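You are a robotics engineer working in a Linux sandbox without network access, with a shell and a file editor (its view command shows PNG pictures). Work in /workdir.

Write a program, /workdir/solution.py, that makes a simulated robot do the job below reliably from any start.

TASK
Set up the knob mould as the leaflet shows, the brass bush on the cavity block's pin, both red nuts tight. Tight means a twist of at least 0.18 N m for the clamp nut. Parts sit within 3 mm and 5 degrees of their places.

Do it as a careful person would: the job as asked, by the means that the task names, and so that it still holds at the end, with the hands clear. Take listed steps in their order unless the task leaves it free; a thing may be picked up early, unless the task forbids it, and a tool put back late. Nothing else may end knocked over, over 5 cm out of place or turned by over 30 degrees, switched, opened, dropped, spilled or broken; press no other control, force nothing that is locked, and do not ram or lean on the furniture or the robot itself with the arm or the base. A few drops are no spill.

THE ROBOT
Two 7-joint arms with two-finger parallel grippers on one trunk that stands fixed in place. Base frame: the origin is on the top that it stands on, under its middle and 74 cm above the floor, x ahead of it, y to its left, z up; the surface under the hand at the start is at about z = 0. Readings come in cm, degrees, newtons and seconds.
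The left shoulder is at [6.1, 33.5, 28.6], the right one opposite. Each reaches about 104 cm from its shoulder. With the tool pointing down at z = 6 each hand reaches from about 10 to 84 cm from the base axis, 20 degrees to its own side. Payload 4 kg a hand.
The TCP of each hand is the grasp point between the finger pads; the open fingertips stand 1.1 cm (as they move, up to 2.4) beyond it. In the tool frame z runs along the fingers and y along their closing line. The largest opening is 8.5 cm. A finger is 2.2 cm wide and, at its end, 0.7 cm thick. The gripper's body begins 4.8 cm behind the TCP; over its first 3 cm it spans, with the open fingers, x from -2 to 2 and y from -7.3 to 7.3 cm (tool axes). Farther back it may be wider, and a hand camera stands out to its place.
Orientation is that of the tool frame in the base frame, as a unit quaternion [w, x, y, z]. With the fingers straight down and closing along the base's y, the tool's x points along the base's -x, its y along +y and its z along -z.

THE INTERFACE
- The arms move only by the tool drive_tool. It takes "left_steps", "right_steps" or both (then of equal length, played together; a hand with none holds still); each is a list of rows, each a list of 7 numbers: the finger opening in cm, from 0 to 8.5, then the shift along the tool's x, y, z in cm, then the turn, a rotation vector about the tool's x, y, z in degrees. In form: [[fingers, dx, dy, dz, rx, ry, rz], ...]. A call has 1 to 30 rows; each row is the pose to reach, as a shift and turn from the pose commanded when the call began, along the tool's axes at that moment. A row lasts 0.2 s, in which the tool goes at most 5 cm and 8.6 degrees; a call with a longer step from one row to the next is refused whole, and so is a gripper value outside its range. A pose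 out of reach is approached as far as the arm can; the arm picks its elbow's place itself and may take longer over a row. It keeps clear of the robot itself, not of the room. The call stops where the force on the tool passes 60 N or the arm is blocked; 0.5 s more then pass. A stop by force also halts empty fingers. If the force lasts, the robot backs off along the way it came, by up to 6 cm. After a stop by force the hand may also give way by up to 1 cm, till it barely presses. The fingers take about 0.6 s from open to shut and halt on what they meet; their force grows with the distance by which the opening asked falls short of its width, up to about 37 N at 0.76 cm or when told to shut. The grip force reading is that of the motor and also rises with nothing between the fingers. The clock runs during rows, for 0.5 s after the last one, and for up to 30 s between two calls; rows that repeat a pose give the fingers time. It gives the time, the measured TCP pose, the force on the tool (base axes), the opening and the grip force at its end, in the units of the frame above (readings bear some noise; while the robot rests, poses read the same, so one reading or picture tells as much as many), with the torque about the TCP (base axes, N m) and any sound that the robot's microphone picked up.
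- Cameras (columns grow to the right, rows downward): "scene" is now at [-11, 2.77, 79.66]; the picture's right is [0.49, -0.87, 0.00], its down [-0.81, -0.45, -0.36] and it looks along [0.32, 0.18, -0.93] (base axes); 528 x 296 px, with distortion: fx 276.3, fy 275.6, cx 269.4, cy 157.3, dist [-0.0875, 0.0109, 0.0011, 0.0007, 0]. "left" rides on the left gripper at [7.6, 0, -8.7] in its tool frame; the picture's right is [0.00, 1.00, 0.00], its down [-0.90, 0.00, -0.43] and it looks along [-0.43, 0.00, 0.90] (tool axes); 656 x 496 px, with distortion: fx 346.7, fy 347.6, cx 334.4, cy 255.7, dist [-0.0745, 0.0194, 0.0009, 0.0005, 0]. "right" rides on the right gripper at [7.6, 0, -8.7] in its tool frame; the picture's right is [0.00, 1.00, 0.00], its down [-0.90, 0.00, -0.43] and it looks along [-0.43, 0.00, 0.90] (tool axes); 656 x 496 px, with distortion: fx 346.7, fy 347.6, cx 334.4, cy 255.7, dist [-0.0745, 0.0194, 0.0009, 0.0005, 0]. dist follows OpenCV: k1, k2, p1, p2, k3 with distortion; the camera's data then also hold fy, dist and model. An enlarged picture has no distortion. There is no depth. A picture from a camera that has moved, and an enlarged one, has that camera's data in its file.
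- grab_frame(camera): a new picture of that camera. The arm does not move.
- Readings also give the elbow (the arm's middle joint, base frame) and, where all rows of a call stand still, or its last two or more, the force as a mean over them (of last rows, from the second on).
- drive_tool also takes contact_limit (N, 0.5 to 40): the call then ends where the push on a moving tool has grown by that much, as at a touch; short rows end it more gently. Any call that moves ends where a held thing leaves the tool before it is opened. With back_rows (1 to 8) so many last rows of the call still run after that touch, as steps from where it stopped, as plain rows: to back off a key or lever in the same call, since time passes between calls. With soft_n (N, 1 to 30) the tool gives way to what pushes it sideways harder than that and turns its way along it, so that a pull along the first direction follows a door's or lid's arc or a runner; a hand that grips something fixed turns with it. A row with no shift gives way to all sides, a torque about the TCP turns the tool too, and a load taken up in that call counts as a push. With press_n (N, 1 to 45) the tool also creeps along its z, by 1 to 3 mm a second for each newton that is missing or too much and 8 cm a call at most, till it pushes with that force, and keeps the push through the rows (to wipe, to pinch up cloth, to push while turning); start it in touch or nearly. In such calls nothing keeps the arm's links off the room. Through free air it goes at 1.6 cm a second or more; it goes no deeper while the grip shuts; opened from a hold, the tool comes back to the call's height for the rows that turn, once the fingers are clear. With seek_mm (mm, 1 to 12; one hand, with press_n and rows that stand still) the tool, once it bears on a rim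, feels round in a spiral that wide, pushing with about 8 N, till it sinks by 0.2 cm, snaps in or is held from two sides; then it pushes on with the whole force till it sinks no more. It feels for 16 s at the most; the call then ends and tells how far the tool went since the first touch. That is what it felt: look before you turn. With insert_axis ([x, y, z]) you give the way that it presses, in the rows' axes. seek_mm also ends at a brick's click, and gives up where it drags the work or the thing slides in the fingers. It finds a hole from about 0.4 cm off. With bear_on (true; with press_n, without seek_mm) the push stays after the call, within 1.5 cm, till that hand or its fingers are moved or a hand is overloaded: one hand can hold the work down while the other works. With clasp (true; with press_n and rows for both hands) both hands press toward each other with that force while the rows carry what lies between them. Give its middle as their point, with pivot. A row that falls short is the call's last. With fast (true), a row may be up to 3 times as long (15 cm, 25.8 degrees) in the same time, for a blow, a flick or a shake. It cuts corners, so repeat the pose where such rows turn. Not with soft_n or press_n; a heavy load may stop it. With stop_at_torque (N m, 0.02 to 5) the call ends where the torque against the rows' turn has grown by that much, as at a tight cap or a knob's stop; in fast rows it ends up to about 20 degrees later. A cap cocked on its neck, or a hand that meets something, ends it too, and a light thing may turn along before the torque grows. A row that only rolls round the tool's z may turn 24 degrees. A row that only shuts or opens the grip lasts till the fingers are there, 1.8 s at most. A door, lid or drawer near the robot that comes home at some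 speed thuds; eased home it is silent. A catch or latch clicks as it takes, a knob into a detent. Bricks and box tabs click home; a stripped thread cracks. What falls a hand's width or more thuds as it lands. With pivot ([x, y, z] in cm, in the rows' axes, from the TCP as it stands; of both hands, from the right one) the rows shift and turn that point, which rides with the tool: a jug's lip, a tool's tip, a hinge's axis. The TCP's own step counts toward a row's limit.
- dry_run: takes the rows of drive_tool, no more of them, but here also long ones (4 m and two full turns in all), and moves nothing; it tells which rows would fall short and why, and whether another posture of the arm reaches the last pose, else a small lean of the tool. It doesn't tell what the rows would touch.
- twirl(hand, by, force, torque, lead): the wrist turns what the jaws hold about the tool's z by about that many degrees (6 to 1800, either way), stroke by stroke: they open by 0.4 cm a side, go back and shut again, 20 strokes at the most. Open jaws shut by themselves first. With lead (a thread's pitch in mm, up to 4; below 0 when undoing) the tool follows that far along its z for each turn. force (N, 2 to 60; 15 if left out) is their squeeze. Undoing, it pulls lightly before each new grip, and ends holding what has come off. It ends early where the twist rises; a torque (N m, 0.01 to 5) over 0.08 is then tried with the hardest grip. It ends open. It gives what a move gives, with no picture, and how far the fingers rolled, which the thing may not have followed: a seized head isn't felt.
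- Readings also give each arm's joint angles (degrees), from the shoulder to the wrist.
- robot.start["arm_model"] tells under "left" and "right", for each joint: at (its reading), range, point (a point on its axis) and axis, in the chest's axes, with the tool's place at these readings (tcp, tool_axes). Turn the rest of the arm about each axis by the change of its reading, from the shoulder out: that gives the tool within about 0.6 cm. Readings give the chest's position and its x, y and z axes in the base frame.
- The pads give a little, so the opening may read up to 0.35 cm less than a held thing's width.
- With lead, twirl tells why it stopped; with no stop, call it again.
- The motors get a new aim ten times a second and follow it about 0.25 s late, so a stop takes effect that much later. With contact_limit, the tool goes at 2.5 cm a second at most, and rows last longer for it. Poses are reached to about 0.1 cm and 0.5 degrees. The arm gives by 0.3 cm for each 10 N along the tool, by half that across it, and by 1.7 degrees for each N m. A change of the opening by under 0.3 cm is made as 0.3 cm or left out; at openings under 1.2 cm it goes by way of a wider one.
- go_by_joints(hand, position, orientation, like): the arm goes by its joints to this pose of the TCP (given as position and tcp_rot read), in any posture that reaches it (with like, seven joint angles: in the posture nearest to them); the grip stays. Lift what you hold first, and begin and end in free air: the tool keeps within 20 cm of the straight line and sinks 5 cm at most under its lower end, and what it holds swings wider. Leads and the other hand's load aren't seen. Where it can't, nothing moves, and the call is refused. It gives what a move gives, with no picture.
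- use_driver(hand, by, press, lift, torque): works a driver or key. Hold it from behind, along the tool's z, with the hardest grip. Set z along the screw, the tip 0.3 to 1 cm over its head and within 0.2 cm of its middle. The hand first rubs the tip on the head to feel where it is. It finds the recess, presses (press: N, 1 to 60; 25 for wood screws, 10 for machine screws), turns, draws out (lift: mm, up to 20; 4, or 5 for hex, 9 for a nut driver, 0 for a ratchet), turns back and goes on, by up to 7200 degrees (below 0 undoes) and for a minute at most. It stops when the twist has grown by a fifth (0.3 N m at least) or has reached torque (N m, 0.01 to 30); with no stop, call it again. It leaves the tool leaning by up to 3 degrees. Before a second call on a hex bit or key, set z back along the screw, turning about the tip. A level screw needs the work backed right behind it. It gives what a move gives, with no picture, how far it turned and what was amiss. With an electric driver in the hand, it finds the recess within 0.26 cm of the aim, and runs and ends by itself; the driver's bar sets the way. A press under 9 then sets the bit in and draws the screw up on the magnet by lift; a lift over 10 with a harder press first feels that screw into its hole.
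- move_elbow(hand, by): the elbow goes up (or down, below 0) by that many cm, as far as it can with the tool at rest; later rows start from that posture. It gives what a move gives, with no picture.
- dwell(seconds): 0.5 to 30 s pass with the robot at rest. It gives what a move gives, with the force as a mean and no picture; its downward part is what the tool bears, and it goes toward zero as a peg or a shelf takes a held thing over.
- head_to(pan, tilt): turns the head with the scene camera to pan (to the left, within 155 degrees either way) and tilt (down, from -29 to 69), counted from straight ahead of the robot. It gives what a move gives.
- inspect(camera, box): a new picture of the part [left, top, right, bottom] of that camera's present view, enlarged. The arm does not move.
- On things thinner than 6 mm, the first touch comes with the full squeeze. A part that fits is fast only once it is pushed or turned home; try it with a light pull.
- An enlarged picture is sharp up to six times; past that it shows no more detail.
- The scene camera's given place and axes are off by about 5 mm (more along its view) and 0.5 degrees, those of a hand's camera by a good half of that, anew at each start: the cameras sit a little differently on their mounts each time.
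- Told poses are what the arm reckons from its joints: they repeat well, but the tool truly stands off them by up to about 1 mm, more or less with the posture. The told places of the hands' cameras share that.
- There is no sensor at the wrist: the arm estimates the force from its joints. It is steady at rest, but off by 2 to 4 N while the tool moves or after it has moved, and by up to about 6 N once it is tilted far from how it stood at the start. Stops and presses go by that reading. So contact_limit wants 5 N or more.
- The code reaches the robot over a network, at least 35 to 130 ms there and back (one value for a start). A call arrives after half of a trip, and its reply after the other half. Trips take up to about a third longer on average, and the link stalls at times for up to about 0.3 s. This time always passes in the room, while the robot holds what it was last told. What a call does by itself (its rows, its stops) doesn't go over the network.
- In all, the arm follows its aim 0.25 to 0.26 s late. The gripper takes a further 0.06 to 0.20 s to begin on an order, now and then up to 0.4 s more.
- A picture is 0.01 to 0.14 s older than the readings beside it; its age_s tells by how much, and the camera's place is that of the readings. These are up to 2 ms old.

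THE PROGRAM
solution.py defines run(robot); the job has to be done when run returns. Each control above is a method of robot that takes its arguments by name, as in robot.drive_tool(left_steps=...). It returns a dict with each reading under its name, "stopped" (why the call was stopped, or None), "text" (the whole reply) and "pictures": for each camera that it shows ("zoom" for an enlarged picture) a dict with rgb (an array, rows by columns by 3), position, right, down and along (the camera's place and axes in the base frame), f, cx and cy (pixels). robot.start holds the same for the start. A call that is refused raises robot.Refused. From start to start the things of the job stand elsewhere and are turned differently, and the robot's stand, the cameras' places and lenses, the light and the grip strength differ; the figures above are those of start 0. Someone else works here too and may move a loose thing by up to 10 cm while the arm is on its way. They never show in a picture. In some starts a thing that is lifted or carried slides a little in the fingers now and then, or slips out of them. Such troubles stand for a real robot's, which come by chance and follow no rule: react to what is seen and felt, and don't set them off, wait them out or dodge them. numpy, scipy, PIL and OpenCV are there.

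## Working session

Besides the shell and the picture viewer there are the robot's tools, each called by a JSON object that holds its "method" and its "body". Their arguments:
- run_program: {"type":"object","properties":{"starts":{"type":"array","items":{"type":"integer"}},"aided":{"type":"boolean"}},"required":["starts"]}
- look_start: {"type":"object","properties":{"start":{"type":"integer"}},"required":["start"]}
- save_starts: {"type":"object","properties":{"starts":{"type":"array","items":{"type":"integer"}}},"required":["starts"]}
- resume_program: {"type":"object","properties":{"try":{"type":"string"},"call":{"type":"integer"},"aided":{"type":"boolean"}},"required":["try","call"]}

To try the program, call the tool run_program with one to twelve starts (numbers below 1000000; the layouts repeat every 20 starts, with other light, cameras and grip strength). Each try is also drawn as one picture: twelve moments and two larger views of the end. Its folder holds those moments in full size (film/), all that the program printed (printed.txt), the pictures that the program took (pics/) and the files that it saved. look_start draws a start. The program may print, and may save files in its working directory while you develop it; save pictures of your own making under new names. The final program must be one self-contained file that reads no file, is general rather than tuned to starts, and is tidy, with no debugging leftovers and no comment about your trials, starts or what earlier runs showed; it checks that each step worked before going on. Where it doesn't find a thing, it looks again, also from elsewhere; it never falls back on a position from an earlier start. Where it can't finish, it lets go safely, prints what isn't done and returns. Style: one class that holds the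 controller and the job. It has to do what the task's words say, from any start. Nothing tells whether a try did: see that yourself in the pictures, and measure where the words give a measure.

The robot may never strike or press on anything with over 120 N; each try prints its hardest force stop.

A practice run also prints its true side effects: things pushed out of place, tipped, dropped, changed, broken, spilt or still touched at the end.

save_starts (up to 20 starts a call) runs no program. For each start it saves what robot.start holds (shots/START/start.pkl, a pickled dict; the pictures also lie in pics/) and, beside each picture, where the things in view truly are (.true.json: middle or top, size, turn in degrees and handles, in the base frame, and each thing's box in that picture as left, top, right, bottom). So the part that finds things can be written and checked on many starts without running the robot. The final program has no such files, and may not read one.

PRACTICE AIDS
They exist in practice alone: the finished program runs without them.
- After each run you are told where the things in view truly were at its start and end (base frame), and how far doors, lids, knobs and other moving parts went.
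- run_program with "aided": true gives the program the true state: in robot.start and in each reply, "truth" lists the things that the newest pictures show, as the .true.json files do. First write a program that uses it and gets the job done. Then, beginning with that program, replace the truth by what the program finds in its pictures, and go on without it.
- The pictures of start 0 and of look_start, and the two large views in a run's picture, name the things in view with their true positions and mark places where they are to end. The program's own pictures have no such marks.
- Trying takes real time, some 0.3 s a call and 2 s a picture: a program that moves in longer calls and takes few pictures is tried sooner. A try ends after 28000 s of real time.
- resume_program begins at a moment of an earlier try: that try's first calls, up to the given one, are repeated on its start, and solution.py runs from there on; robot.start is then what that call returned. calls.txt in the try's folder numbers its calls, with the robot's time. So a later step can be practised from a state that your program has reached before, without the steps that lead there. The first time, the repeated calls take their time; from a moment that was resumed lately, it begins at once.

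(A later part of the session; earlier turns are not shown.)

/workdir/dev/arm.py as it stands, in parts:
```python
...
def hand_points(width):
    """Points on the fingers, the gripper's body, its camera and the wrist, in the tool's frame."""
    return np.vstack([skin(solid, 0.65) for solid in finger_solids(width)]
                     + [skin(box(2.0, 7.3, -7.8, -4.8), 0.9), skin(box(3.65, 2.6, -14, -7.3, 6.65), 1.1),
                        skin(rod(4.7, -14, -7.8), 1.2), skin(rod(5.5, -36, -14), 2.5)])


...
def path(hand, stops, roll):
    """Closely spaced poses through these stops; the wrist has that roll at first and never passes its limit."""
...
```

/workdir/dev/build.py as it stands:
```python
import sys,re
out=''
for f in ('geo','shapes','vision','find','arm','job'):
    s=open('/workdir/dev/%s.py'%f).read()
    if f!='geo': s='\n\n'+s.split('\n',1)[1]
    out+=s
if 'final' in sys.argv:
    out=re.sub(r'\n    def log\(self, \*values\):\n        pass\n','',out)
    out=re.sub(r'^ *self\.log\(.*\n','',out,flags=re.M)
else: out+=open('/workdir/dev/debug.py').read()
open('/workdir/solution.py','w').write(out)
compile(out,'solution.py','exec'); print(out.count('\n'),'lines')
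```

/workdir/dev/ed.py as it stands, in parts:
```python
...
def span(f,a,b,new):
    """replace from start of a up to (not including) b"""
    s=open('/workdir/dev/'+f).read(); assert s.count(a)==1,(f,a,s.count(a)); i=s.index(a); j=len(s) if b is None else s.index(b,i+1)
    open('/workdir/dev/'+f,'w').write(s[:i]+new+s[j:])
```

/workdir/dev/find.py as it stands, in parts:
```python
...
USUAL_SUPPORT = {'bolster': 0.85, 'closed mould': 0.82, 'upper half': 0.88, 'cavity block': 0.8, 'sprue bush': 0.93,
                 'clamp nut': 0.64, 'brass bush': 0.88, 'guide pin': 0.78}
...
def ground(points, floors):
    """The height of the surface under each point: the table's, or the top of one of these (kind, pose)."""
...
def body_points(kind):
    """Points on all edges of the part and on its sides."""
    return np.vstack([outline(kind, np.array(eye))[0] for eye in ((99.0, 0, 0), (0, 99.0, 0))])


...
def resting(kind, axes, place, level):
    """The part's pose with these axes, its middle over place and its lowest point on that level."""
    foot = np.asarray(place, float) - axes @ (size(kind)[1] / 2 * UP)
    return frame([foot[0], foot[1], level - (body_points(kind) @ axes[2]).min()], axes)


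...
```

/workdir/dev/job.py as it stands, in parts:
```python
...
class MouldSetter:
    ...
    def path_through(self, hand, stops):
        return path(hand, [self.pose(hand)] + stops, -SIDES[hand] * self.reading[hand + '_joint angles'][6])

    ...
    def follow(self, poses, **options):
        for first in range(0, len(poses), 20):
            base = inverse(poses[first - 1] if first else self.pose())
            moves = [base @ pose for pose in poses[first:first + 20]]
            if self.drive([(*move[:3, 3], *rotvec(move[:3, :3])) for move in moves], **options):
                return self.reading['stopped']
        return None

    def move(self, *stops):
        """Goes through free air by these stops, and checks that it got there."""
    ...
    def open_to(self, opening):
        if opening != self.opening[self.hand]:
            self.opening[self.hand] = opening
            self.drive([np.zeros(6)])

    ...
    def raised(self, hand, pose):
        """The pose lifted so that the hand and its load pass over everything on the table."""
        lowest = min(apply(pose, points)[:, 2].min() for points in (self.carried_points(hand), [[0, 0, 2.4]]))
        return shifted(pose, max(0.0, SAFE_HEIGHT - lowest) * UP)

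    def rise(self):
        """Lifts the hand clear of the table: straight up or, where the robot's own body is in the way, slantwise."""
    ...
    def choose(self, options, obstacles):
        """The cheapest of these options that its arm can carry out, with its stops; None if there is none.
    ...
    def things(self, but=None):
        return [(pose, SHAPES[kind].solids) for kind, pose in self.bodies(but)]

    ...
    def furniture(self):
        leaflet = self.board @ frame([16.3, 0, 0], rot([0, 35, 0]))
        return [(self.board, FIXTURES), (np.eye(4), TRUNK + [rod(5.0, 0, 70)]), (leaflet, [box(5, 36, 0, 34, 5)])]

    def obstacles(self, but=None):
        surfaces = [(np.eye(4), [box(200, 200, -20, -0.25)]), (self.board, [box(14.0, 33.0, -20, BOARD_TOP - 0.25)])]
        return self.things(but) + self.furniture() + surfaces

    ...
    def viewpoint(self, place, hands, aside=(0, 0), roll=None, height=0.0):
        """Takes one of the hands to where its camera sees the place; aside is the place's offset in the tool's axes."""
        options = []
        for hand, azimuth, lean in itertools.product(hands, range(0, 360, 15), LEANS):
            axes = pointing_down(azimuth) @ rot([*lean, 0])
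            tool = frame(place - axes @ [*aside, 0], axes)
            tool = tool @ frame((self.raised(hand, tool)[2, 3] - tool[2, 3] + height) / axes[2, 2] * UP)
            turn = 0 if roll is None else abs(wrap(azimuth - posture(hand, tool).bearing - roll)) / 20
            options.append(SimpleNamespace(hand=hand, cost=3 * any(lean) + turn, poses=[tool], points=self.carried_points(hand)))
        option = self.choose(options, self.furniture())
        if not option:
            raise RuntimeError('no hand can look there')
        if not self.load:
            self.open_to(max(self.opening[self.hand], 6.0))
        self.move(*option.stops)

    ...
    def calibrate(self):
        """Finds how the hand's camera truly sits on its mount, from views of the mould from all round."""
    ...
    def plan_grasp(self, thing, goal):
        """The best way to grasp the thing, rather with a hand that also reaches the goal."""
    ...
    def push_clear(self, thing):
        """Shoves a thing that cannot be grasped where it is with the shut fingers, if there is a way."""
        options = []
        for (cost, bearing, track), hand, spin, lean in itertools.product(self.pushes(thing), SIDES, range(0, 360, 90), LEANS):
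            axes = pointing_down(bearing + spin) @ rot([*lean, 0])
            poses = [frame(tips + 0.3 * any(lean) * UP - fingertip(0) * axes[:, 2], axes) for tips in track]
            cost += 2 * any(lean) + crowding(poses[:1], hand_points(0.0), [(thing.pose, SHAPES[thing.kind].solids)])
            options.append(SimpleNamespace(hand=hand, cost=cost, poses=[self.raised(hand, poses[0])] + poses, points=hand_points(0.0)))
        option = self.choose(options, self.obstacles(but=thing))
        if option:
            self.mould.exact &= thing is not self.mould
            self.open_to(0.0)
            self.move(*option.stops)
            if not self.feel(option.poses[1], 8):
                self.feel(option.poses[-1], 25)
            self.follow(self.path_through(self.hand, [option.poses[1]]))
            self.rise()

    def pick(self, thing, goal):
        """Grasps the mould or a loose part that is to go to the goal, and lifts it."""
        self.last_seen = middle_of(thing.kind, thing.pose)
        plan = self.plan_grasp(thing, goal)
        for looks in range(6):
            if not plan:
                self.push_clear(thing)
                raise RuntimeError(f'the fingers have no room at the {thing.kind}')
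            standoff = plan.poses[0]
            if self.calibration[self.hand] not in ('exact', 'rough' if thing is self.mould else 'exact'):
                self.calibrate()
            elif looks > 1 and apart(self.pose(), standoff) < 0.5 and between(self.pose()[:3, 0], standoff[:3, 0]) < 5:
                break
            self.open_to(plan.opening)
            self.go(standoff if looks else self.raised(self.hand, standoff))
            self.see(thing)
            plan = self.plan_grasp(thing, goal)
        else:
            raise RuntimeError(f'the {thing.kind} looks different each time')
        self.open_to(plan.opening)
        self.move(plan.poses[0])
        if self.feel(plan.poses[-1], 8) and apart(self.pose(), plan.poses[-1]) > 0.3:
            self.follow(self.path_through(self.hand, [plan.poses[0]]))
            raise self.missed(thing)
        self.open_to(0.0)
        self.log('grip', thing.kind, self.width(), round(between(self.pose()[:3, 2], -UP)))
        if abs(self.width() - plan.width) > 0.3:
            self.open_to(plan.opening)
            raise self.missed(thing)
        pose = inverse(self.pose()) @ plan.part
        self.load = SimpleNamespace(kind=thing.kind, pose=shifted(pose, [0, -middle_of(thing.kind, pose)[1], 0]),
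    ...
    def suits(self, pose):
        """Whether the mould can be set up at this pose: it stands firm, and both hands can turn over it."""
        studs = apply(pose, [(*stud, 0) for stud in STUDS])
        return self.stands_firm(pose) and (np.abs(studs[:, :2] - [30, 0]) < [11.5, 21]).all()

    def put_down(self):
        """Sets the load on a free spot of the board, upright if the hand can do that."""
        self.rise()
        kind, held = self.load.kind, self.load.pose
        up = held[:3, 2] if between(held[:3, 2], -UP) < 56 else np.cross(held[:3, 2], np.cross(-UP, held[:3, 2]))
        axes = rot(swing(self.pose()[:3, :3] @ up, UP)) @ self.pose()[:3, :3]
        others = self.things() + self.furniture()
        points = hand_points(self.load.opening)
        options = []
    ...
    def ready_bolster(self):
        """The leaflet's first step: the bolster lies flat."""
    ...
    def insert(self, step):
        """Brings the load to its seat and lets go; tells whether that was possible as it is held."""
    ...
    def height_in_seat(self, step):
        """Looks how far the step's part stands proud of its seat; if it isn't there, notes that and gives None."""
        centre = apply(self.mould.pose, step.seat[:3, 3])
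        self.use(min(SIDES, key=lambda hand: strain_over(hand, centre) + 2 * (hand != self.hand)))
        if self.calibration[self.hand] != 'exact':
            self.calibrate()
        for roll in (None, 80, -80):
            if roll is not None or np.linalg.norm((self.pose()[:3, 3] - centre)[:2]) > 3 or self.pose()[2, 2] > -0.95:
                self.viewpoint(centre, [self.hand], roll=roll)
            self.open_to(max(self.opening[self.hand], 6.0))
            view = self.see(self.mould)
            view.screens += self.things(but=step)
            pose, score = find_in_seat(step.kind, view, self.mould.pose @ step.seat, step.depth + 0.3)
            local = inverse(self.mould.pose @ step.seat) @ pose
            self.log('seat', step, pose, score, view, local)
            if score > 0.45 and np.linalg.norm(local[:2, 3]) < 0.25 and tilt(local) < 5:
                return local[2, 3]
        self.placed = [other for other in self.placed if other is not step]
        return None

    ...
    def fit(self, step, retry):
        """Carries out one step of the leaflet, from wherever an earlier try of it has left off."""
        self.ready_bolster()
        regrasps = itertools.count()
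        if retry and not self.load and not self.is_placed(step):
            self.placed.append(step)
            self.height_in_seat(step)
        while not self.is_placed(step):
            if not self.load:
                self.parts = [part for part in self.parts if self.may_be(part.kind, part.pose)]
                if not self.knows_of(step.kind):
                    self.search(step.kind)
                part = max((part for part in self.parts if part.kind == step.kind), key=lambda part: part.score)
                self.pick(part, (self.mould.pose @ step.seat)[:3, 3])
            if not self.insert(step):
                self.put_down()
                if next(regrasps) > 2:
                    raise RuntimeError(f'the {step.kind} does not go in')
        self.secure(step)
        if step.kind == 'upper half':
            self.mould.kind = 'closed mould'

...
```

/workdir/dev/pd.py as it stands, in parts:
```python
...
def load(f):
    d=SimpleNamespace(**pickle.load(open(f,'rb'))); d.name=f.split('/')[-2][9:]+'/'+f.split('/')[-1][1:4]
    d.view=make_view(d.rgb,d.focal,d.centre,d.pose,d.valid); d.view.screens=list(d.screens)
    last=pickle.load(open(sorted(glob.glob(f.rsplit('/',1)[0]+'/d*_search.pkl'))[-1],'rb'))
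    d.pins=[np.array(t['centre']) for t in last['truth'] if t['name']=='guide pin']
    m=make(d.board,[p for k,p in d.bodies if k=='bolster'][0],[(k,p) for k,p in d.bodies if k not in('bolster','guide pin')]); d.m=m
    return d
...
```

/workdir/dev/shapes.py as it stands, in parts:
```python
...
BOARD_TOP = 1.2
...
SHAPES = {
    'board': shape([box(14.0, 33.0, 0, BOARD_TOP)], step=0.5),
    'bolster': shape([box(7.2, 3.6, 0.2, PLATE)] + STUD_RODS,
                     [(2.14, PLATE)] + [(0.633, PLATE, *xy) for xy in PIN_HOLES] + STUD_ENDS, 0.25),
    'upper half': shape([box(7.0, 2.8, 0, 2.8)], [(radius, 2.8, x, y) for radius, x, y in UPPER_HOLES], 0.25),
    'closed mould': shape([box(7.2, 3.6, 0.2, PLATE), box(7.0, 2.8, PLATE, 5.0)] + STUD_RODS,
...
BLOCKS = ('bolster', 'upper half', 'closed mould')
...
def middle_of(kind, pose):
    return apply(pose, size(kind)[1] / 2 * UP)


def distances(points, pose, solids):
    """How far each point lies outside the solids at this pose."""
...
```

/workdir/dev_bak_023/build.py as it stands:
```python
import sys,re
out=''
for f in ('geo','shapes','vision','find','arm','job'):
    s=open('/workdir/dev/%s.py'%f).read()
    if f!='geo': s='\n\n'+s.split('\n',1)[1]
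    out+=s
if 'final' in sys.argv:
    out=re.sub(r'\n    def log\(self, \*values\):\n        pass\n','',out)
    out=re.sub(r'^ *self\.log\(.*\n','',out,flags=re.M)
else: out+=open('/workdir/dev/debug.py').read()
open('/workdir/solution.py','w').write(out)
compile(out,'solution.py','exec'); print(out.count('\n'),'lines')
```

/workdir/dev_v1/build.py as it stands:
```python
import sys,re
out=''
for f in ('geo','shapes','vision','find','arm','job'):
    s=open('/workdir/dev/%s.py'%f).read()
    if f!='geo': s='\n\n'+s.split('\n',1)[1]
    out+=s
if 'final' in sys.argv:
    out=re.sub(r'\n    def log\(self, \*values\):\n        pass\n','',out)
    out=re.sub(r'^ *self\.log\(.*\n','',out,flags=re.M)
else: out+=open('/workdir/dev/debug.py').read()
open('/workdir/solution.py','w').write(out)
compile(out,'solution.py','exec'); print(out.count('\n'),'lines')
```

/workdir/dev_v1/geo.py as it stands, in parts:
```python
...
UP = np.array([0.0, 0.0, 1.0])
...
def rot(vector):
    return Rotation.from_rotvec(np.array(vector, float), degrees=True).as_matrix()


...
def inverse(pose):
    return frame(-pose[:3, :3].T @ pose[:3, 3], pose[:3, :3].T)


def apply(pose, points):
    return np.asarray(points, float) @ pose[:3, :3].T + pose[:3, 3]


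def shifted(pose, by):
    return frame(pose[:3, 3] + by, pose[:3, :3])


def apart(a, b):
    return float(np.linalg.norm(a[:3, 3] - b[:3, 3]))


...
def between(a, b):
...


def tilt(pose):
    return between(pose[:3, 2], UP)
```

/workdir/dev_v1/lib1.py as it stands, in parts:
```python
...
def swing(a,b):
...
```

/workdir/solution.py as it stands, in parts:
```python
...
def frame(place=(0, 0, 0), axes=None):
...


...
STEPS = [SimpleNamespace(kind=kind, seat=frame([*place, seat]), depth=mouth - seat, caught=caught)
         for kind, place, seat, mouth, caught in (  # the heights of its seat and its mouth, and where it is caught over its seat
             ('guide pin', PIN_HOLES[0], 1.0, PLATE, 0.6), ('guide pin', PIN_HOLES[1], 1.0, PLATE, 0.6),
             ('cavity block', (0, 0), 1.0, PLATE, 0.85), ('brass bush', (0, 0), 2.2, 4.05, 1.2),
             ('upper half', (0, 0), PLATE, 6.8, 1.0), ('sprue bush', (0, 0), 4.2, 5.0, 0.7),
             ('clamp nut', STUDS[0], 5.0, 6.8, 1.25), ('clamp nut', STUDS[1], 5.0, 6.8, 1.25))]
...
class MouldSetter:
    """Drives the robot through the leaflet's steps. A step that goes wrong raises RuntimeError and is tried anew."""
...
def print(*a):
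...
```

```bash
cd /workdir; cp -r dev dev_bak_027; python3 - <<'E'
import sys; sys.path.insert(0,'dev'); from ed import *
# put_down
span('job.py','    def put_down(self):',"        if not option:\n            raise RuntimeError(f'there is no room to put",
'''    def free_spots(self, up):
        """The options for setting the load on the board, with that direction of the tool's frame upward."""
        kind, held = self.load.kind, self.load.pose
        axes = rot(swing(self.pose()[:3, :3] @ up, UP)) @ self.pose()[:3, :3] @ held[:3, :3]
        others, points = self.things() + self.furniture(), hand_points(self.load.opening)
        options = []
        for x, y in itertools.product(np.arange(-10, 10.1, 2), np.arange(-28, 28.1, 2)):
            spot = apply(self.board, [x, y, BOARD_TOP])
            for turn in range(0, 360, 30):
                pose = resting(kind, rot(turn * UP) @ axes, spot, BOARD_TOP)
                body = apply(pose, body_points(kind)[::7])
                room = min(distances(body, *other).min() for other in others)
                if room < 1.0 and kind not in BLOCKS:
                    break
                if room > 1.0 and (self.suits(pose) if self.mould.held else ground(body, [('board', self.board)]).min() > 0):
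                    tool = pose @ inverse(held)
                    cost = max(5 - room, 0) + sum(np.linalg.norm(spot - at) for at in (self.pose()[:3, 3], [29, 0, 0])) / 12
                    if tilt(pose) > 5:  # a part that has to lie points sideways, and another way than before
                        cost += 4 * abs(pose[0, 2]) + 6 * (between(pose[:3, 2], self.load.axis) < 50)
                    poses = [self.raised(self.hand, tool), shifted(tool, 2.5 * UP), shifted(tool, 0.4 * UP)]
                    options.append(SimpleNamespace(hand=self.hand, cost=cost, part=pose, points=points, poses=poses))
        return options

    def put_down(self):
        """Sets the load on a free spot of the board: upright if the hand can do that, else on its side or its head."""
        self.rise()
        kind, axis = self.load.kind, self.load.pose[:3, 2]
        slant = between(axis, -UP)
        up = axis if slant < 56 else -axis if slant > 140 else np.cross(axis, np.cross(-UP, axis))
        option = self.choose(self.free_spots(up), self.obstacles()) or self.choose(self.free_spots(-UP), self.obstacles())
''')
# make_room
sub('job.py','''        """Shoves a thing that cannot be grasped where it is with the shut fingers, if there is a way."""''',
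'''        """Shoves the thing with the shut fingers to where it can be grasped; tells whether there was a way."""''')
sub('job.py','''            self.follow(self.path_through(self.hand, [option.poses[1]]))
            self.rise()

''','''            self.follow(self.path_through(self.hand, [option.poses[1]]))
            self.rise()
        return bool(option)

    def move_neighbour(self, thing):
        """Sets aside a part that stands next to the thing or, failing that, the mould."""
        def gap(other):
            return distances(middle_of(thing.kind, thing.pose), other.pose, SHAPES[other.kind].solids)

        for other in sorted(self.parts, key=gap) + [self.mould]:
            if other is not thing and gap(other) < 7 and self.plan_grasp(other, self.board[:3, 3]):
                self.pick(other, self.board[:3, 3])
                self.put_down()
                return

''')
sub('job.py','''                self.push_clear(thing)
                raise''','''                if not self.push_clear(thing):
                    self.move_neighbour(thing)
                raise''')
sub('job.py','''        self.ready_bolster()
        regrasps = itertools.count()
''','''        self.ready_bolster()
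        if self.load and self.load.kind != step.kind:
            self.put_down()
        regrasps = itertools.count()
''')
sub('job.py','''            if score > 0.45 and np.linalg.norm(local[:2, 3]) < 0.25 and tilt(local) < 5:
''','''            least = 0.45 if local[2, 3] < 0.4 else 0.75 * USUAL_SUPPORT[step.kind]  # a cocked part stands proud and fits badly
            if score > least and np.linalg.norm(local[:2, 3]) < 0.25 and tilt(local) < 5:
''')
E
python3 dev/build.py; grep -n "CHAOS\|Setback" runs/027_start13/log.txt | tail -30 | cut -c1-150; sed -n '/#6[5-7][0-9]/p' runs/027_start13/log.txt | cut -c1-170 | head -20; sed -n 660,675p runs/027_start13/calls.txt | cut -c1-160
```

```text
1752 lines
21:  #90 CHAOS drop guide pin 0.6 [ 29.  -18.1  14.2]
22:Setback: CHAOS guide pin.
32:Setback: the guide pin is not where it was seen.
71:  #250 CHAOS drop cavity block 0.41 [22.6  0.8 12.8]
72:Setback: CHAOS cavity block.
108:  #385 CHAOS drop brass bush 0 [25.  -4.2 12.7]
109:Setback: CHAOS brass bush.
143:Setback: the sprue bush has slipped from the fingers.
189:  #628 CHAOS drop clamp nut 0.72 [40.3 -4.5 12.2]
190:Setback: CHAOS clamp nut.
202:Setback: there is no room to put the clamp nut down.
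204:Setback: there is no room to put the clamp nut down.
206:Setback: there is no room to put the clamp nut down.
208:Setback: there is no room to put the clamp nut down.
210:Setback: there is no room to put the clamp nut down.
212:Setback: there is no room to put the clamp nut down.
214:Setback: there is no room to put the clamp nut down.
216:Setback: there is no room to put the clamp nut down.
218:Setback: there is no room to put the clamp nut down.
220:Setback: there is no room to put the clamp nut down.
222:Setback: there is no room to put the clamp nut down.
224:Setback: there is no room to put the clamp nut down.
226:Setback: there is no room to put the clamp nut down.
228:Setback: there is no room to put the clamp nut down.
230:Setback: there is no room to put the clamp nut down.
232:Setback: there is no room to put the clamp nut down.
234:Setback: there is no room to put the clamp nut down.
236:Setback: there is no room to put the clamp nut down.
238:Setback: there is no room to put the clamp nut down.
  #652 t1019 l see closed mould 1.04 at [35.91 -5.86  4.6 ] tilt 0.0 ERR [0.01 0.04 0.  ] tilt 0
  #652 t1019 l seat clamp nut 0.05 local [-0.    0.    0.14] 0.1deg ERR [-4.83  5.49  5.14] tilt 180
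  #656 t1025 l see closed mould 1.08 at [35.93 -5.84  4.6 ] tilt 0.0 ERR [0.03 0.06 0.  ] tilt 0
  #656 t1025 l seat clamp nut 0.05 local [-0.   0.   0.3] 0.0deg ERR [-4.8   5.51  5.3 ] tilt 180
  #661 t1038 l see clamp nut 1.20 at [43.67 -6.54  1.91] tilt 179.8 ERR [-0.03  0.06  0.01] tilt 180
  #665 t1047 l see clamp nut 1.01 at [43.67 -6.49  1.91] tilt 179.6 ERR [-0.03  0.11  0.01] tilt 180
  #669 t1060 l grip clamp nut 2.72 1
  #671 t1061 l load clamp nut 0.49 d [ 0.   -0.02  0.07] 0.7deg ERR [-0.08  0.03 -0.05] tilt 180
660 1037.7 s drive_tool
661 1037.8 s inspect
662 1045.2 s dry_run
663 1045.4 s dry_run
664 1047.0 s drive_tool
665 1047.1 s inspect
666 1054.5 s dry_run
667 1055.3 s drive_tool
668 1057.7 s drive_tool
669 1059.6 s drive_tool
670 1060.8 s drive_tool
671 1061.0 s inspect
672 1062.0 s drive_tool
673 1068.9 s drive_tool
674 1069.0 s dry_run
675 1072.8 s drive_tool
```

```bash
cd /workdir; cat > dev/exp_resume.py <<'E'

def _run(self):
    t=self.reading['t']; n=min(PLACED.items(),key=lambda kv:abs(kv[0]-t))[1]
    self.placed=list(STEPS[:n]); print('resume',t,n)
    if n>=5: self.mould_kind=lambda: 'closed mould'; self.mould=SimpleNamespace(kind='closed mould',pose=frame([0,0,1.2]),exact=False,held=False)
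    global ORDER
    ORDER=ORDER[n:n+1]
    _fit=self.fit; self.fit=lambda step,retry: _fit(step,True)
    _run0(self)
_run0=MouldSetter.run; MouldSetter.run=_run
E
grep -n "is in place" runs/027_start13/log.txt runs/027_start5/log.txt runs/027_start4/log.txt | cut -c1-100; sed -n '630p' runs/027_start13/calls.txt; sed -n '71p' runs/027_start5/calls.txt; sed -n '277p' runs/027_start4/calls.txt
python3 dev/build.py; cat dev/exp_resume.py >> solution.py
```

```text
runs/027_start13/log.txt:50:The guide pin is in place.
runs/027_start13/log.txt:61:The guide pin is in place.
runs/027_start13/log.txt:103:The cavity block is in place.
runs/027_start13/log.txt:127:The brass bush is in place.
runs/027_start13/log.txt:138:The upper half is in place.
runs/027_start13/log.txt:166:The sprue bush is in place.
runs/027_start13/log.txt:184:The clamp nut is in place.
runs/027_start4/log.txt:41:The guide pin is in place.
runs/027_start4/log.txt:71:The guide pin is in place.
630 994.6 s drive_tool
71 113.5 s drive_tool
277 365.8 s drive_tool
1752 lines
```

```bash
cd /workdir; sed -i 's/ORDER=ORDER\[n:n+1\]/ORDER=ORDER[n:n+1+(n==6)]/' dev/exp_resume.py; echo 'PLACED={994.6:6,113.5:0,365.8:2}' >> dev/exp_resume.py; python3 dev/build.py; cat dev/exp_resume.py >> solution.py
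```

```text
1752 lines
```

{"method": "resume_program", "body": {"try": "027_start13", "call": 630, "aided": true}}

```text
start 13: the program ran to its end; ended at 1519 s after 256 calls; force stops 0; side effects: none; picture: runs/028_start13/film.png
truly, at the start (base frame, cm): mould bolster middle [14.3, -16.6, 4.1], turned -1.0 degrees; cavity block middle [13.5, 5.5, 1.5], turned -58.0 degrees; upper mould half middle [28.7, 14.5, 2.6], turned -132.0 degrees; sprue bush middle [35.5, -25.6, 2.2], turned 46.0 degrees; clamp nut middle [28.2, -18.0, 1.9], turned -80.0 degrees; clamp nut middle [43.9, -13.2, 1.9], turned -168.0 degrees; leaflet middle [57.5, -10.4, 13.3], turned -90.0 degrees; microfibre cloth middle [30.8, -56.3, 2.0], its own corners [[29.6, -54.8, 0.1], [25.3, -63.2, 0.1], [38.0, -57.7, 0.1], [37.3, -46.0, 0.1]], 22% lying open; mould kit board middle [31.9, -11.9, 1.2], turned -90.0 degrees
truly, at the end (base frame, cm): mould bolster middle [35.9, -5.9, 4.6], turned 58.0 degrees; guide pin middle [35.6, -9.7, 4.2], turned 60.0 degrees; guide pin middle [36.2, -2.1, 4.2], turned 153.0 degrees; upper mould half middle [35.9, -5.9, 4.8], turned -122.0 degrees; sprue bush middle [35.9, -5.9, 6.4], turned -38.0 degrees; clamp nut middle [33.0, -10.7, 6.9], turned -113.0 degrees; clamp nut middle [38.8, -1.1, 6.9], turned 0.0 degrees; microfibre cloth middle [30.8, -56.3, 2.0], its own corners [[29.6, -54.8, 0.1], [25.3, -63.2, 0.1], [38.0, -57.7, 0.1], [37.3, -46.0, 0.1]], 22% lying open
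Setback: the clamp nut looks different each time.
Setback: the closed mould is not where it was seen.
The mould is set up.
calls 253 pics 69 cpu 97
```

{"method": "resume_program", "body": {"try": "027_start5", "call": 71, "aided": true}}

```text
start 5: the program ran to its end; ended at 407 s after 211 calls; force stops 0; side effects: none; picture: runs/029_start5/film.png
truly, at the start (base frame, cm): mould bolster middle [29.4, 11.0, 4.6], turned -90.0 degrees; cavity block middle [16.3, 6.5, 1.5], turned 83.0 degrees; upper mould half middle [43.6, 26.8, 2.6], turned -51.0 degrees; sprue bush middle [35.0, -13.4, 2.2], turned 68.0 degrees; clamp nut middle [32.5, -0.8, 1.9], turned -133.0 degrees; clamp nut middle [48.9, 11.4, 1.9], turned -88.0 degrees; leaflet middle [62.7, 12.8, 13.3], turned -92.0 degrees; microfibre cloth middle [35.8, -36.3, 2.0], its own corners [[34.7, -34.8, 0.1], [30.3, -43.2, 0.1], [43.1, -37.6, 0.1], [42.3, -25.9, 0.1]], 22% lying open; mould kit board middle [35.9, 11.0, 1.2], turned -90.0 degrees
truly, at the end (base frame, cm): mould bolster middle [29.4, 11.0, 4.6], turned -90.0 degrees; guide pin middle [27.7, 14.4, 4.2], turned 117.0 degrees; guide pin middle [39.8, -1.1, 1.7], turned 168.0 degrees; cavity block middle [16.3, 6.5, 1.5], turned 83.0 degrees; brass bush middle [19.4, -0.1, 0.8], turned -52.0 degrees; upper mould half middle [43.6, 26.8, 2.6], turned -51.0 degrees; sprue bush middle [35.0, -13.4, 2.2], turned 68.0 degrees; clamp nut middle [32.5, -0.8, 1.9], turned -133.0 degrees; clamp nut middle [48.9, 11.4, 1.9], turned -88.0 degrees; microfibre cloth middle [35.8, -36.3, 2.0], its own corners [[34.7, -34.8, 0.1], [30.3, -43.2, 0.1], [43.1, -37.6, 0.1], [42.3, -25.9, 0.1]], 22% lying open
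Setback: the fingers have no room at the guide pin.
Setback: the fingers have no room at the guide pin.
The mould is set up.
calls 208 pics 61 cpu 66
```

{"method": "resume_program", "body": {"try": "027_start4", "call": 277, "aided": true}}

```text
start 4: the program ran to its end; ended at 485 s after 98 calls; force stops 0; side effects: none; picture: runs/030_start4/film.png
truly, at the start (base frame, cm): mould bolster middle [23.8, 9.8, 4.6], turned -88.0 degrees; cavity block middle [15.2, 9.2, 2.3], turned 96.0 degrees; upper mould half middle [34.9, 35.1, 2.6], turned -175.0 degrees; sprue bush middle [26.4, -17.1, 2.2], turned 41.0 degrees; clamp nut middle [28.8, -1.6, 1.9], turned 20.0 degrees; clamp nut middle [40.8, 17.5, 1.9], turned 10.0 degrees; leaflet middle [57.2, 7.5, 13.3], turned -89.0 degrees; mould kit board middle [30.3, 10.0, 1.2], turned -88.0 degrees; microfibre cloth middle [30.8, -41.3, 2.0], its own corners [[29.7, -39.8, 0.1], [25.3, -48.2, 0.1], [38.0, -42.7, 0.1], [37.3, -31.0, 0.1]], 22% lying open
truly, at the end (base frame, cm): mould bolster middle [23.8, 9.8, 4.6], turned -88.0 degrees; guide pin middle [22.0, 13.2, 4.2], turned -51.0 degrees; guide pin middle [25.6, 6.5, 4.2], turned 137.0 degrees; cavity block middle [23.8, 9.8, 3.7], turned 100.0 degrees; brass bush middle [21.2, -2.6, 2.0], turned -157.0 degrees; upper mould half middle [34.9, 35.1, 2.6], turned -175.0 degrees; sprue bush middle [26.4, -17.1, 2.2], turned 41.0 degrees; clamp nut middle [28.8, -1.6, 1.9], turned 20.0 degrees; clamp nut middle [40.8, 17.5, 1.9], turned 10.0 degrees; microfibre cloth middle [30.8, -41.3, 2.0], its own corners [[29.7, -39.8, 0.1], [25.3, -48.2, 0.1], [38.0, -42.7, 0.1], [37.3, -31.0, 0.1]], 22% lying open
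The mould is set up.
calls 95 pics 29 cpu 14
```

```bash
cd /workdir; grep -v "cal \|load \|dry:" runs/028_start13/log.txt | cut -c1-150 | sed -n 1,75p
```

```text
resume 994.6 6
  #16 survey cl[35.7, -5.9]/1.00/t0 cl[43.5, -6.6]/1.08/t179
  #22 t1027 l see closed mould 0.94 at [36.01 -5.76  4.49] tilt 0.6 ERR [ 0.11  0.14 -0.11] tilt 0
  #25 t1031 l see closed mould 1.06 at [35.85 -5.8   4.57] tilt 1.1 ERR [-0.05  0.1  -0.03] tilt 0
  #28 t1035 l see closed mould 0.96 at [35.82 -5.94  4.54] tilt 0.8 ERR [-0.08 -0.04 -0.06] tilt 0
  #31 t1038 l see closed mould 0.96 at [35.99 -5.94  4.49] tilt 0.7 ERR [ 0.09 -0.04 -0.11] tilt 0
  #34 t1040 l see closed mould 0.99 at [35.93 -5.82  4.6 ] tilt 0.0 ERR [ 0.03  0.08 -0.  ] tilt 0
  #37 t1042 l see closed mould 0.93 at [35.93 -5.87  4.6 ] tilt 0.0 ERR [0.03 0.03 0.  ] tilt 0
  #41 t1048 l see closed mould 1.07 at [35.93 -5.83  4.6 ] tilt 0.0 ERR [0.03 0.07 0.  ] tilt 0
  #46 t1060 l see clamp nut 1.20 at [43.72 -6.55  1.9 ] tilt 180.0 ERR [0.02 0.05 0.  ] tilt 180
  #50 t1068 l see clamp nut 0.99 at [43.68 -6.51  1.9 ] tilt 179.8 ERR [-0.02  0.09  0.  ] tilt 180
  #54 t1076 l see clamp nut 0.97 at [43.71 -6.52  1.9 ] tilt 179.9 ERR [0.01 0.08 0.  ] tilt 180
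  #58 t1084 l see clamp nut 0.97 at [43.69 -6.52  1.9 ] tilt 179.9 ERR [-0.01  0.08  0.  ] tilt 180
  #62 t1092 l see clamp nut 1.01 at [43.69 -6.54  1.9 ] tilt 179.9 ERR [-0.01  0.06  0.  ] tilt 180
  #66 t1099 l see clamp nut 0.96 at [43.7  -6.55  1.9 ] tilt 179.8 ERR [-0.    0.05  0.  ] tilt 180
Setback: the clamp nut looks different each time.
  #82 survey cl[35.9, -5.8]/1.00/t0 cl[43.7, -6.5]/1.07/t179
  #86 t1122 l see closed mould 0.96 at [35.9  -5.83  4.6 ] tilt 0.0 ERR [-0.    0.07  0.  ] tilt 0
  #89 t1126 l see closed mould 0.97 at [35.92 -5.84  4.6 ] tilt 0.0 ERR [0.02 0.06 0.  ] tilt 0
  #93 t1132 l see closed mould 1.08 at [35.93 -5.83  4.6 ] tilt 0.0 ERR [0.03 0.07 0.  ] tilt 0
  #98 t1144 l see clamp nut 1.20 at [43.74 -6.55  1.9 ] tilt 179.9 ERR [0.04 0.05 0.  ] tilt 180
  #102 t1152 l see clamp nut 1.03 at [43.68 -6.52  1.9 ] tilt 179.8 ERR [-0.02  0.08  0.  ] tilt 180
  #106 t1163 l grip clamp nut 2.72 0
  #123 t1186 l see clamp nut 1.07 at [29.95  4.25  1.91] tilt 179.6 ERR [0.05 0.15 0.01] tilt 180
  #127 t1190 l see clamp nut 1.21 at [29.96  4.26  1.91] tilt 179.7 ERR [0.06 0.16 0.01] tilt 180
  #131 t1193 l see clamp nut 1.18 at [29.98  4.23  1.91] tilt 179.8 ERR [0.08 0.13 0.01] tilt 180
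  #135 t1197 l see clamp nut 1.20 at [30.02  4.3   1.91] tilt 179.8 ERR [0.12 0.2  0.01] tilt 180
  #139 t1205 l grip clamp nut 2.68 45
  #155 t1225 l see clamp nut 1.18 at [36.11  8.11  2.6 ] tilt 90.5 ERR [ 0.01  0.01 -0.  ] tilt 90
  #159 t1227 l see clamp nut 1.17 at [36.14  8.15  2.6 ] tilt 90.7 ERR [ 0.04  0.05 -0.  ] tilt 90
  #163 t1233 l grip clamp nut 2.72 0
  #180 t1255 l see clamp nut 0.97 at [30.15  4.18  2.59] tilt 89.8 ERR [ 0.05 -0.02 -0.01] tilt 90
  #184 t1257 l see clamp nut 1.02 at [30.15  4.1   2.59] tilt 89.5 ERR [ 0.05 -0.1  -0.01] tilt 90
  #188 t1264 l grip clamp nut 2.72 44
  #193 t1271 l see closed mould 0.00 at [35.98 -5.77  4.6 ] tilt 0.0 ERR [0.08 0.13 0.  ] tilt 0
Setback: the closed mould is not where it was seen.
  #209 survey cl[35.9, -5.8]/1.00/t0
  #213 t1288 l see closed mould 0.94 at [35.88 -5.96  4.6 ] tilt 0.0 ERR [-0.02 -0.06  0.  ] tilt 0
  #218 t1293 l in clamp nut 0.7 [0.3, -1.1, 2.3] -0.0 True
  #225 t1299 l see closed mould 1.04 at [35.9  -5.83  4.6 ] tilt 0.0 ERR [0.   0.07 0.  ] tilt 0
  #230 t1366 l twirl [38.91 -1.12  9.44] ['fingers rolled: 870.0', 'strokes: 6']
  #231 t1437 l twirl [38.89 -1.18  9.13] ['fingers rolled: 900.0', 'strokes: 6']
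   #232 stopped: the twist at the wrist rose to the torque asked for
  #232 t1488 l twirl [38.87 -1.17  8.96] ['fingers rolled: 399.0', 'strokes: 5', 'stopped: the twist at the wrist rose to the torque asked for']
  #236 t1491 l see closed mould 0.90 at [35.89 -5.82  4.6 ] tilt 0.0 ERR [-0.01  0.08  0.  ] tilt 0
The clamp nut is in place.
  #239 t1493 l see closed mould 1.01 at [35.92 -5.83  4.6 ] tilt 0.0 ERR [0.02 0.07 0.  ] tilt 0
  #240 t1493 l see closed mould 1.02 at [35.92 -5.85  4.6 ] tilt 0.0 ERR [0.02 0.05 0.  ] tilt 0
   #245 stopped: the twist at the wrist rose to the torque asked for
  #245 t1510 l twirl [ 32.97 -10.63   9.06] ['fingers rolled: 2.0', 'strokes: 2', 'stopped: the twist at the wrist rose to the torque asked for']
  #249 t1513 l see closed mould 1.04 at [35.92 -5.83  4.6 ] tilt 0.0 ERR [0.02 0.07 0.  ] tilt 0
The clamp nut is in place.
The mould is set up.
calls 253 pics 69 cpu 97
```

```bash
cd /workdir; grep -v "cal \|load \|dry:\|see bolster" runs/029_start5/log.txt | cut -c1-170 | sed -n 1,50p; echo ------; grep -v "cal \|load \|dry:\|see bolster" runs/030_start4/log.txt | cut -c1-170 | sed -n 1,30p
```

```text
resume 113.5 0
  #17 survey bo[29.9, 10.6]/1.00/t0 up[44.2, 26.4]/0.91/t1 ca[16.8, 6.1]/1.05/t0 sp[35.5, -13.9]/0.94/t0 cl[33.0, -1.2]/1.48/t0 cl[49.5, 11.0]/1.26/t0 br[19.9, -0.5]/1.07
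  #62 t206 r see guide pin 0.94 at [23.62 14.12  3.14] tilt 0.3 ERR [ 0.12  0.02 -0.06] tilt 0
  #66 t208 r see guide pin 0.98 at [23.62 14.13  3.14] tilt 0.2 ERR [ 0.12  0.03 -0.06] tilt 0
  #70 t213 r grip guide pin 0.99 0
Setback: the fingers have no room at the guide pin.
  #95 survey bo[29.5, 11.0]/1.00/t0 up[43.8, 26.8]/0.91/t1 ca[16.3, 6.5]/1.04/t0 sp[35.0, -13.5]/0.94/t0 cl[32.5, -0.9]/1.48/t0 cl[49.0, 11.3]/1.26/t0 br[19.4, -0.1]/1.07
  #111 t266 r see guide pin 1.18 at [24.14 10.78  1.7 ] tilt 90.0 ERR [ 0.04 -0.02  0.  ] tilt 90
  #115 t271 r see guide pin 1.26 at [24.22 10.81  1.7 ] tilt 90.1 ERR [0.12 0.01 0.  ] tilt 90
Setback: the fingers have no room at the guide pin.
  #140 survey bo[29.5, 11.0]/1.00/t0 up[43.8, 26.8]/0.91/t1 ca[16.3, 6.5]/1.04/t0 sp[35.0, -13.5]/0.95/t0 cl[32.5, -0.9]/1.48/t0 cl[49.0, 11.3]/1.26/t0 br[19.4, -0.1]/1.0
  #157 t343 r see guide pin 1.13 at [22.14  2.37  1.71] tilt 90.2 ERR [ 0.14 -0.03  0.01] tilt 90
  #161 t348 r see guide pin 0.99 at [22.03  2.34  1.71] tilt 90.2 ERR [ 0.03 -0.06  0.01] tilt 90
  #165 t356 r grip guide pin 0.96 0
  #182 t379 r see guide pin 1.06 at [25.89 -3.11  3.14] tilt 0.4 ERR [ 0.09 -0.01 -0.06] tilt 0
  #186 t381 r see guide pin 1.03 at [25.87 -3.11  3.14] tilt 0.6 ERR [ 0.07 -0.01 -0.06] tilt 0
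  #190 t386 r grip guide pin 0.96 0
  #200 t397 r in guide pin 0.02 [2.2, 1.0, 0.0] -0.5 True
The guide pin is in place.
The mould is set up.
calls 208 pics 61 cpu 66
------
resume 365.8 2
  #16 survey bo[24.2, 10.1]/1.00/t0 up[35.6, 35.3]/1.03/t0 sp[26.5, -16.7]/0.97/t0 cl[29.0, -1.4]/1.49/t0 cl[41.0, 17.6]/1.47/t0 br[21.4, -2.3]/1.01/t0
  #41 t415 l search [25.  0.  0.] [('cavity block', array([23.6,  8.9,  4.8]), 1, 0.97)]
  #44 t417 l see cavity block 0.77 at [23.79  9.57  4.16] tilt 19.1 ERR [-0.01 -0.03 -0.04] tilt 19
  #69 t456 r see cavity block 0.81 at [23.82  9.55  4.17] tilt 18.8 ERR [ 0.02 -0.05 -0.03] tilt 19
  #73 t460 r see cavity block 0.81 at [23.79  9.62  4.18] tilt 18.6 ERR [-0.01  0.02 -0.02] tilt 19
  #77 t468 r grip cavity block 3.95 18
  #87 t475 r in cavity block 0.26 [-1.1, 4.2, 0.2] 0.1 False
The cavity block is in place.
The mould is set up.
calls 95 pics 29 cpu 14
```

```bash
cd /workdir; python3 - <<'E'
import sys; sys.path.insert(0,'dev'); from ed import *
sub('job.py','''        for looks in range(6):
            if not plan:''','''        for looks in itertools.count():
            if not plan:''')
sub('job.py','''            standoff = plan.poses[0]
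            if self.calibration[self.hand] not in ('exact', 'rough' if thing is self.mould else 'exact'):
                self.calibrate()
            elif looks > 1 and apart(self.pose(), standoff) < 0.5 and between(self.pose()[:3, 0], standoff[:3, 0]) < 5:
                break
''','''            standoff = plan.poses[0]
            there = apart(self.pose(), standoff) < 0.5 and between(self.pose()[:3, 0], standoff[:3, 0]) < 5
            if self.calibration[self.hand] not in ('exact', 'rough' if thing is self.mould else 'exact'):
                self.calibrate()
            elif looks > (1 if there else 4):
                break
''')
sub('job.py','''        else:
            raise RuntimeError(f'the {thing.kind} looks different each time')
        self.open_to(plan.opening)
        self.move(plan.poses[0])
''','''        self.open_to(plan.opening)
        self.move(*plan.stops)
''')
E
python3 dev/build.py final; awk 'length>120{c++} END{print c}' solution.py; cd dev; awk 'length>120 && !/self\.log\(/{print FILENAME":"FNR": "length}' geo.py shapes.py vision.py find.py arm.py job.py | tr '\n' ' '
```

```text
1683 lines
29
find.py:71: 126 find.py:92: 123 find.py:127: 122 find.py:185: 127 find.py:195: 123 find.py:205: 124 find.py:262: 123 arm.py:124: 121 job.py:6: 129 job.py:86: 121 job.py:98: 121 job.py:143: 126 job.py:162: 127 job.py:268: 121 job.py:354: 129 job.py:417: 134 job.py:489: 121 job.py:494: 131 job.py:495: 128 job.py:497: 125 job.py:503: 127 job.py:507: 135 job.py:596: 125 job.py:598: 124 job.py:611: 122 job.py:671: 121 job.py:700: 132 job.py:741: 127 job.py:752: 140 
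```

```bash
cd /workdir/dev; awk 'length>120 && !/self\.log\(/{print FILENAME":"FNR":"$0}' geo.py shapes.py vision.py find.py arm.py job.py
```

```text
find.py:71:                choices += [(rot(angle * hinge / np.linalg.norm(hinge)) @ upright, [1, 1, sink, 6, 6, 8]) for angle in angles]
find.py:92:        pose = refine(kind, coarse, start, spread, (0.45, 0.3, 0.2) if kind in BLOCKS else (0.3, 0.2) if askew else (0.2,))
find.py:127:    """Like colour_credit, for a guide pin. Standing, it mirrors the ground; lying, it is grey and its edges are faint."""
find.py:185:        found = [match for angle in range(0, 180, 5) for match in slide(kind, view, frame(centre, rot(angle * UP)), radius, 2)]
find.py:195:        if len(chosen) < 8 and all(np.linalg.norm(middle_of(kind, pose) - middle_of(kind, other)) > 2 for other in chosen):
find.py:205:    matches = [match for angle in range(-20, 21, 2) for match in slide('board', coarse, frame(centre, rot(angle * UP)), 28)]
find.py:262:        misses = [apply(camera @ twist(values[:6]) @ inverse(camera) @ seen, corners) - true for camera, seen in sightings]
arm.py:124:            yield 24 + abs(aside), size(kind)[1], endwise @ frame([1.4 * aside, 0, min(size(kind)[0] - 0.15, 0.8)]), part
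job.py:6:         for kind, place, seat, mouth, caught in (  # the heights of its seat and its mouth, and where it is caught over its seat
job.py:86:            miss = apart(self.pose(), stops[-1]) + np.linalg.norm(rotvec(self.pose()[:3, :3].T @ stops[-1][:3, :3])) / 12
job.py:98:        return self.follow([frame(start[:3, 3] + share * (goal[:3, 3] - start[:3, 3]), rot(share * turn) @ start[:3, :3])
job.py:143:        strip = [frame([np.clip(pose[0, 3], 29, 33), pose[1, 3], max(pose[2, 3], 14.0)], pose[:3, :3]) for pose in (up, over)]
job.py:162:            turn = min(short, short * (1 - 360 / max(np.linalg.norm(short), 1e-6)), key=lambda way: np.linalg.norm(way - turn))
job.py:268:        return any(thing and thing.kind == kind and self.may_be(kind, thing.pose) for thing in self.parts + [self.mould])
job.py:354:            options.append(SimpleNamespace(hand=hand, cost=3 * any(lean) + turn, poses=[tool], points=self.carried_points(hand)))
job.py:417:            sightings.append((view.pose, refine(self.mould.kind, view, self.mould.pose, [1, 1, 1, 3, 3, 3], (0.2, 0.12, 0.07, 0.04))))
job.py:489:        for bearing, length in itertools.product(first + np.arange(0, 360, 90 if kind in BLOCKS else 30), (3, 5, 8, 12)):
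job.py:494:            track = line[distances(line, thing.pose, SHAPES[kind].solids) < 2.0][-1] + np.outer(np.linspace(0, length + 1, 6), way)
job.py:495:            track[:, 2] = max(line[0, 2] - 0.6, ground(track[:, None] + 1.4 * np.r_[np.eye(3), -np.eye(3)], floors).max() + 0.3)
job.py:497:                yield length / 2 + min(crowding([shifted(tool, length * way)], hand_points(min(width + 1.2, 8.5)), obstacles)
job.py:503:        for (cost, bearing, track), hand, spin, lean in itertools.product(self.pushes(thing), SIDES, range(0, 360, 90), LEANS):
job.py:507:            options.append(SimpleNamespace(hand=hand, cost=cost, poses=[self.raised(hand, poses[0])] + poses, points=hand_points(0.0)))
job.py:596:                if room > 1.0 and (self.suits(pose) if self.mould.held else ground(body, [('board', self.board)]).min() > 0):
job.py:598:                    cost = max(5 - room, 0) + sum(np.linalg.norm(spot - at) for at in (self.pose()[:3, 3], [29, 0, 0])) / 12
job.py:611:        option = self.choose(self.free_spots(up), self.obstacles()) or self.choose(self.free_spots(-UP), self.obstacles())
job.py:671:        """Lowers the load into its seat, feeling for it where it bears on the rim; tells whether it went in straight."""
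job.py:700:            options.append(SimpleNamespace(hand=self.hand, cost=0, poses=[self.raised(self.hand, poses[0])] + poses, points=points))
job.py:741:            least = 0.45 if local[2, 3] < 0.4 else 0.75 * USUAL_SUPPORT[step.kind]  # a cocked part stands proud and fits badly
job.py:752:            options.append(SimpleNamespace(hand=self.hand, cost=0, poses=[self.raised(self.hand, tool), tool], points=hand_points(opening)))
```

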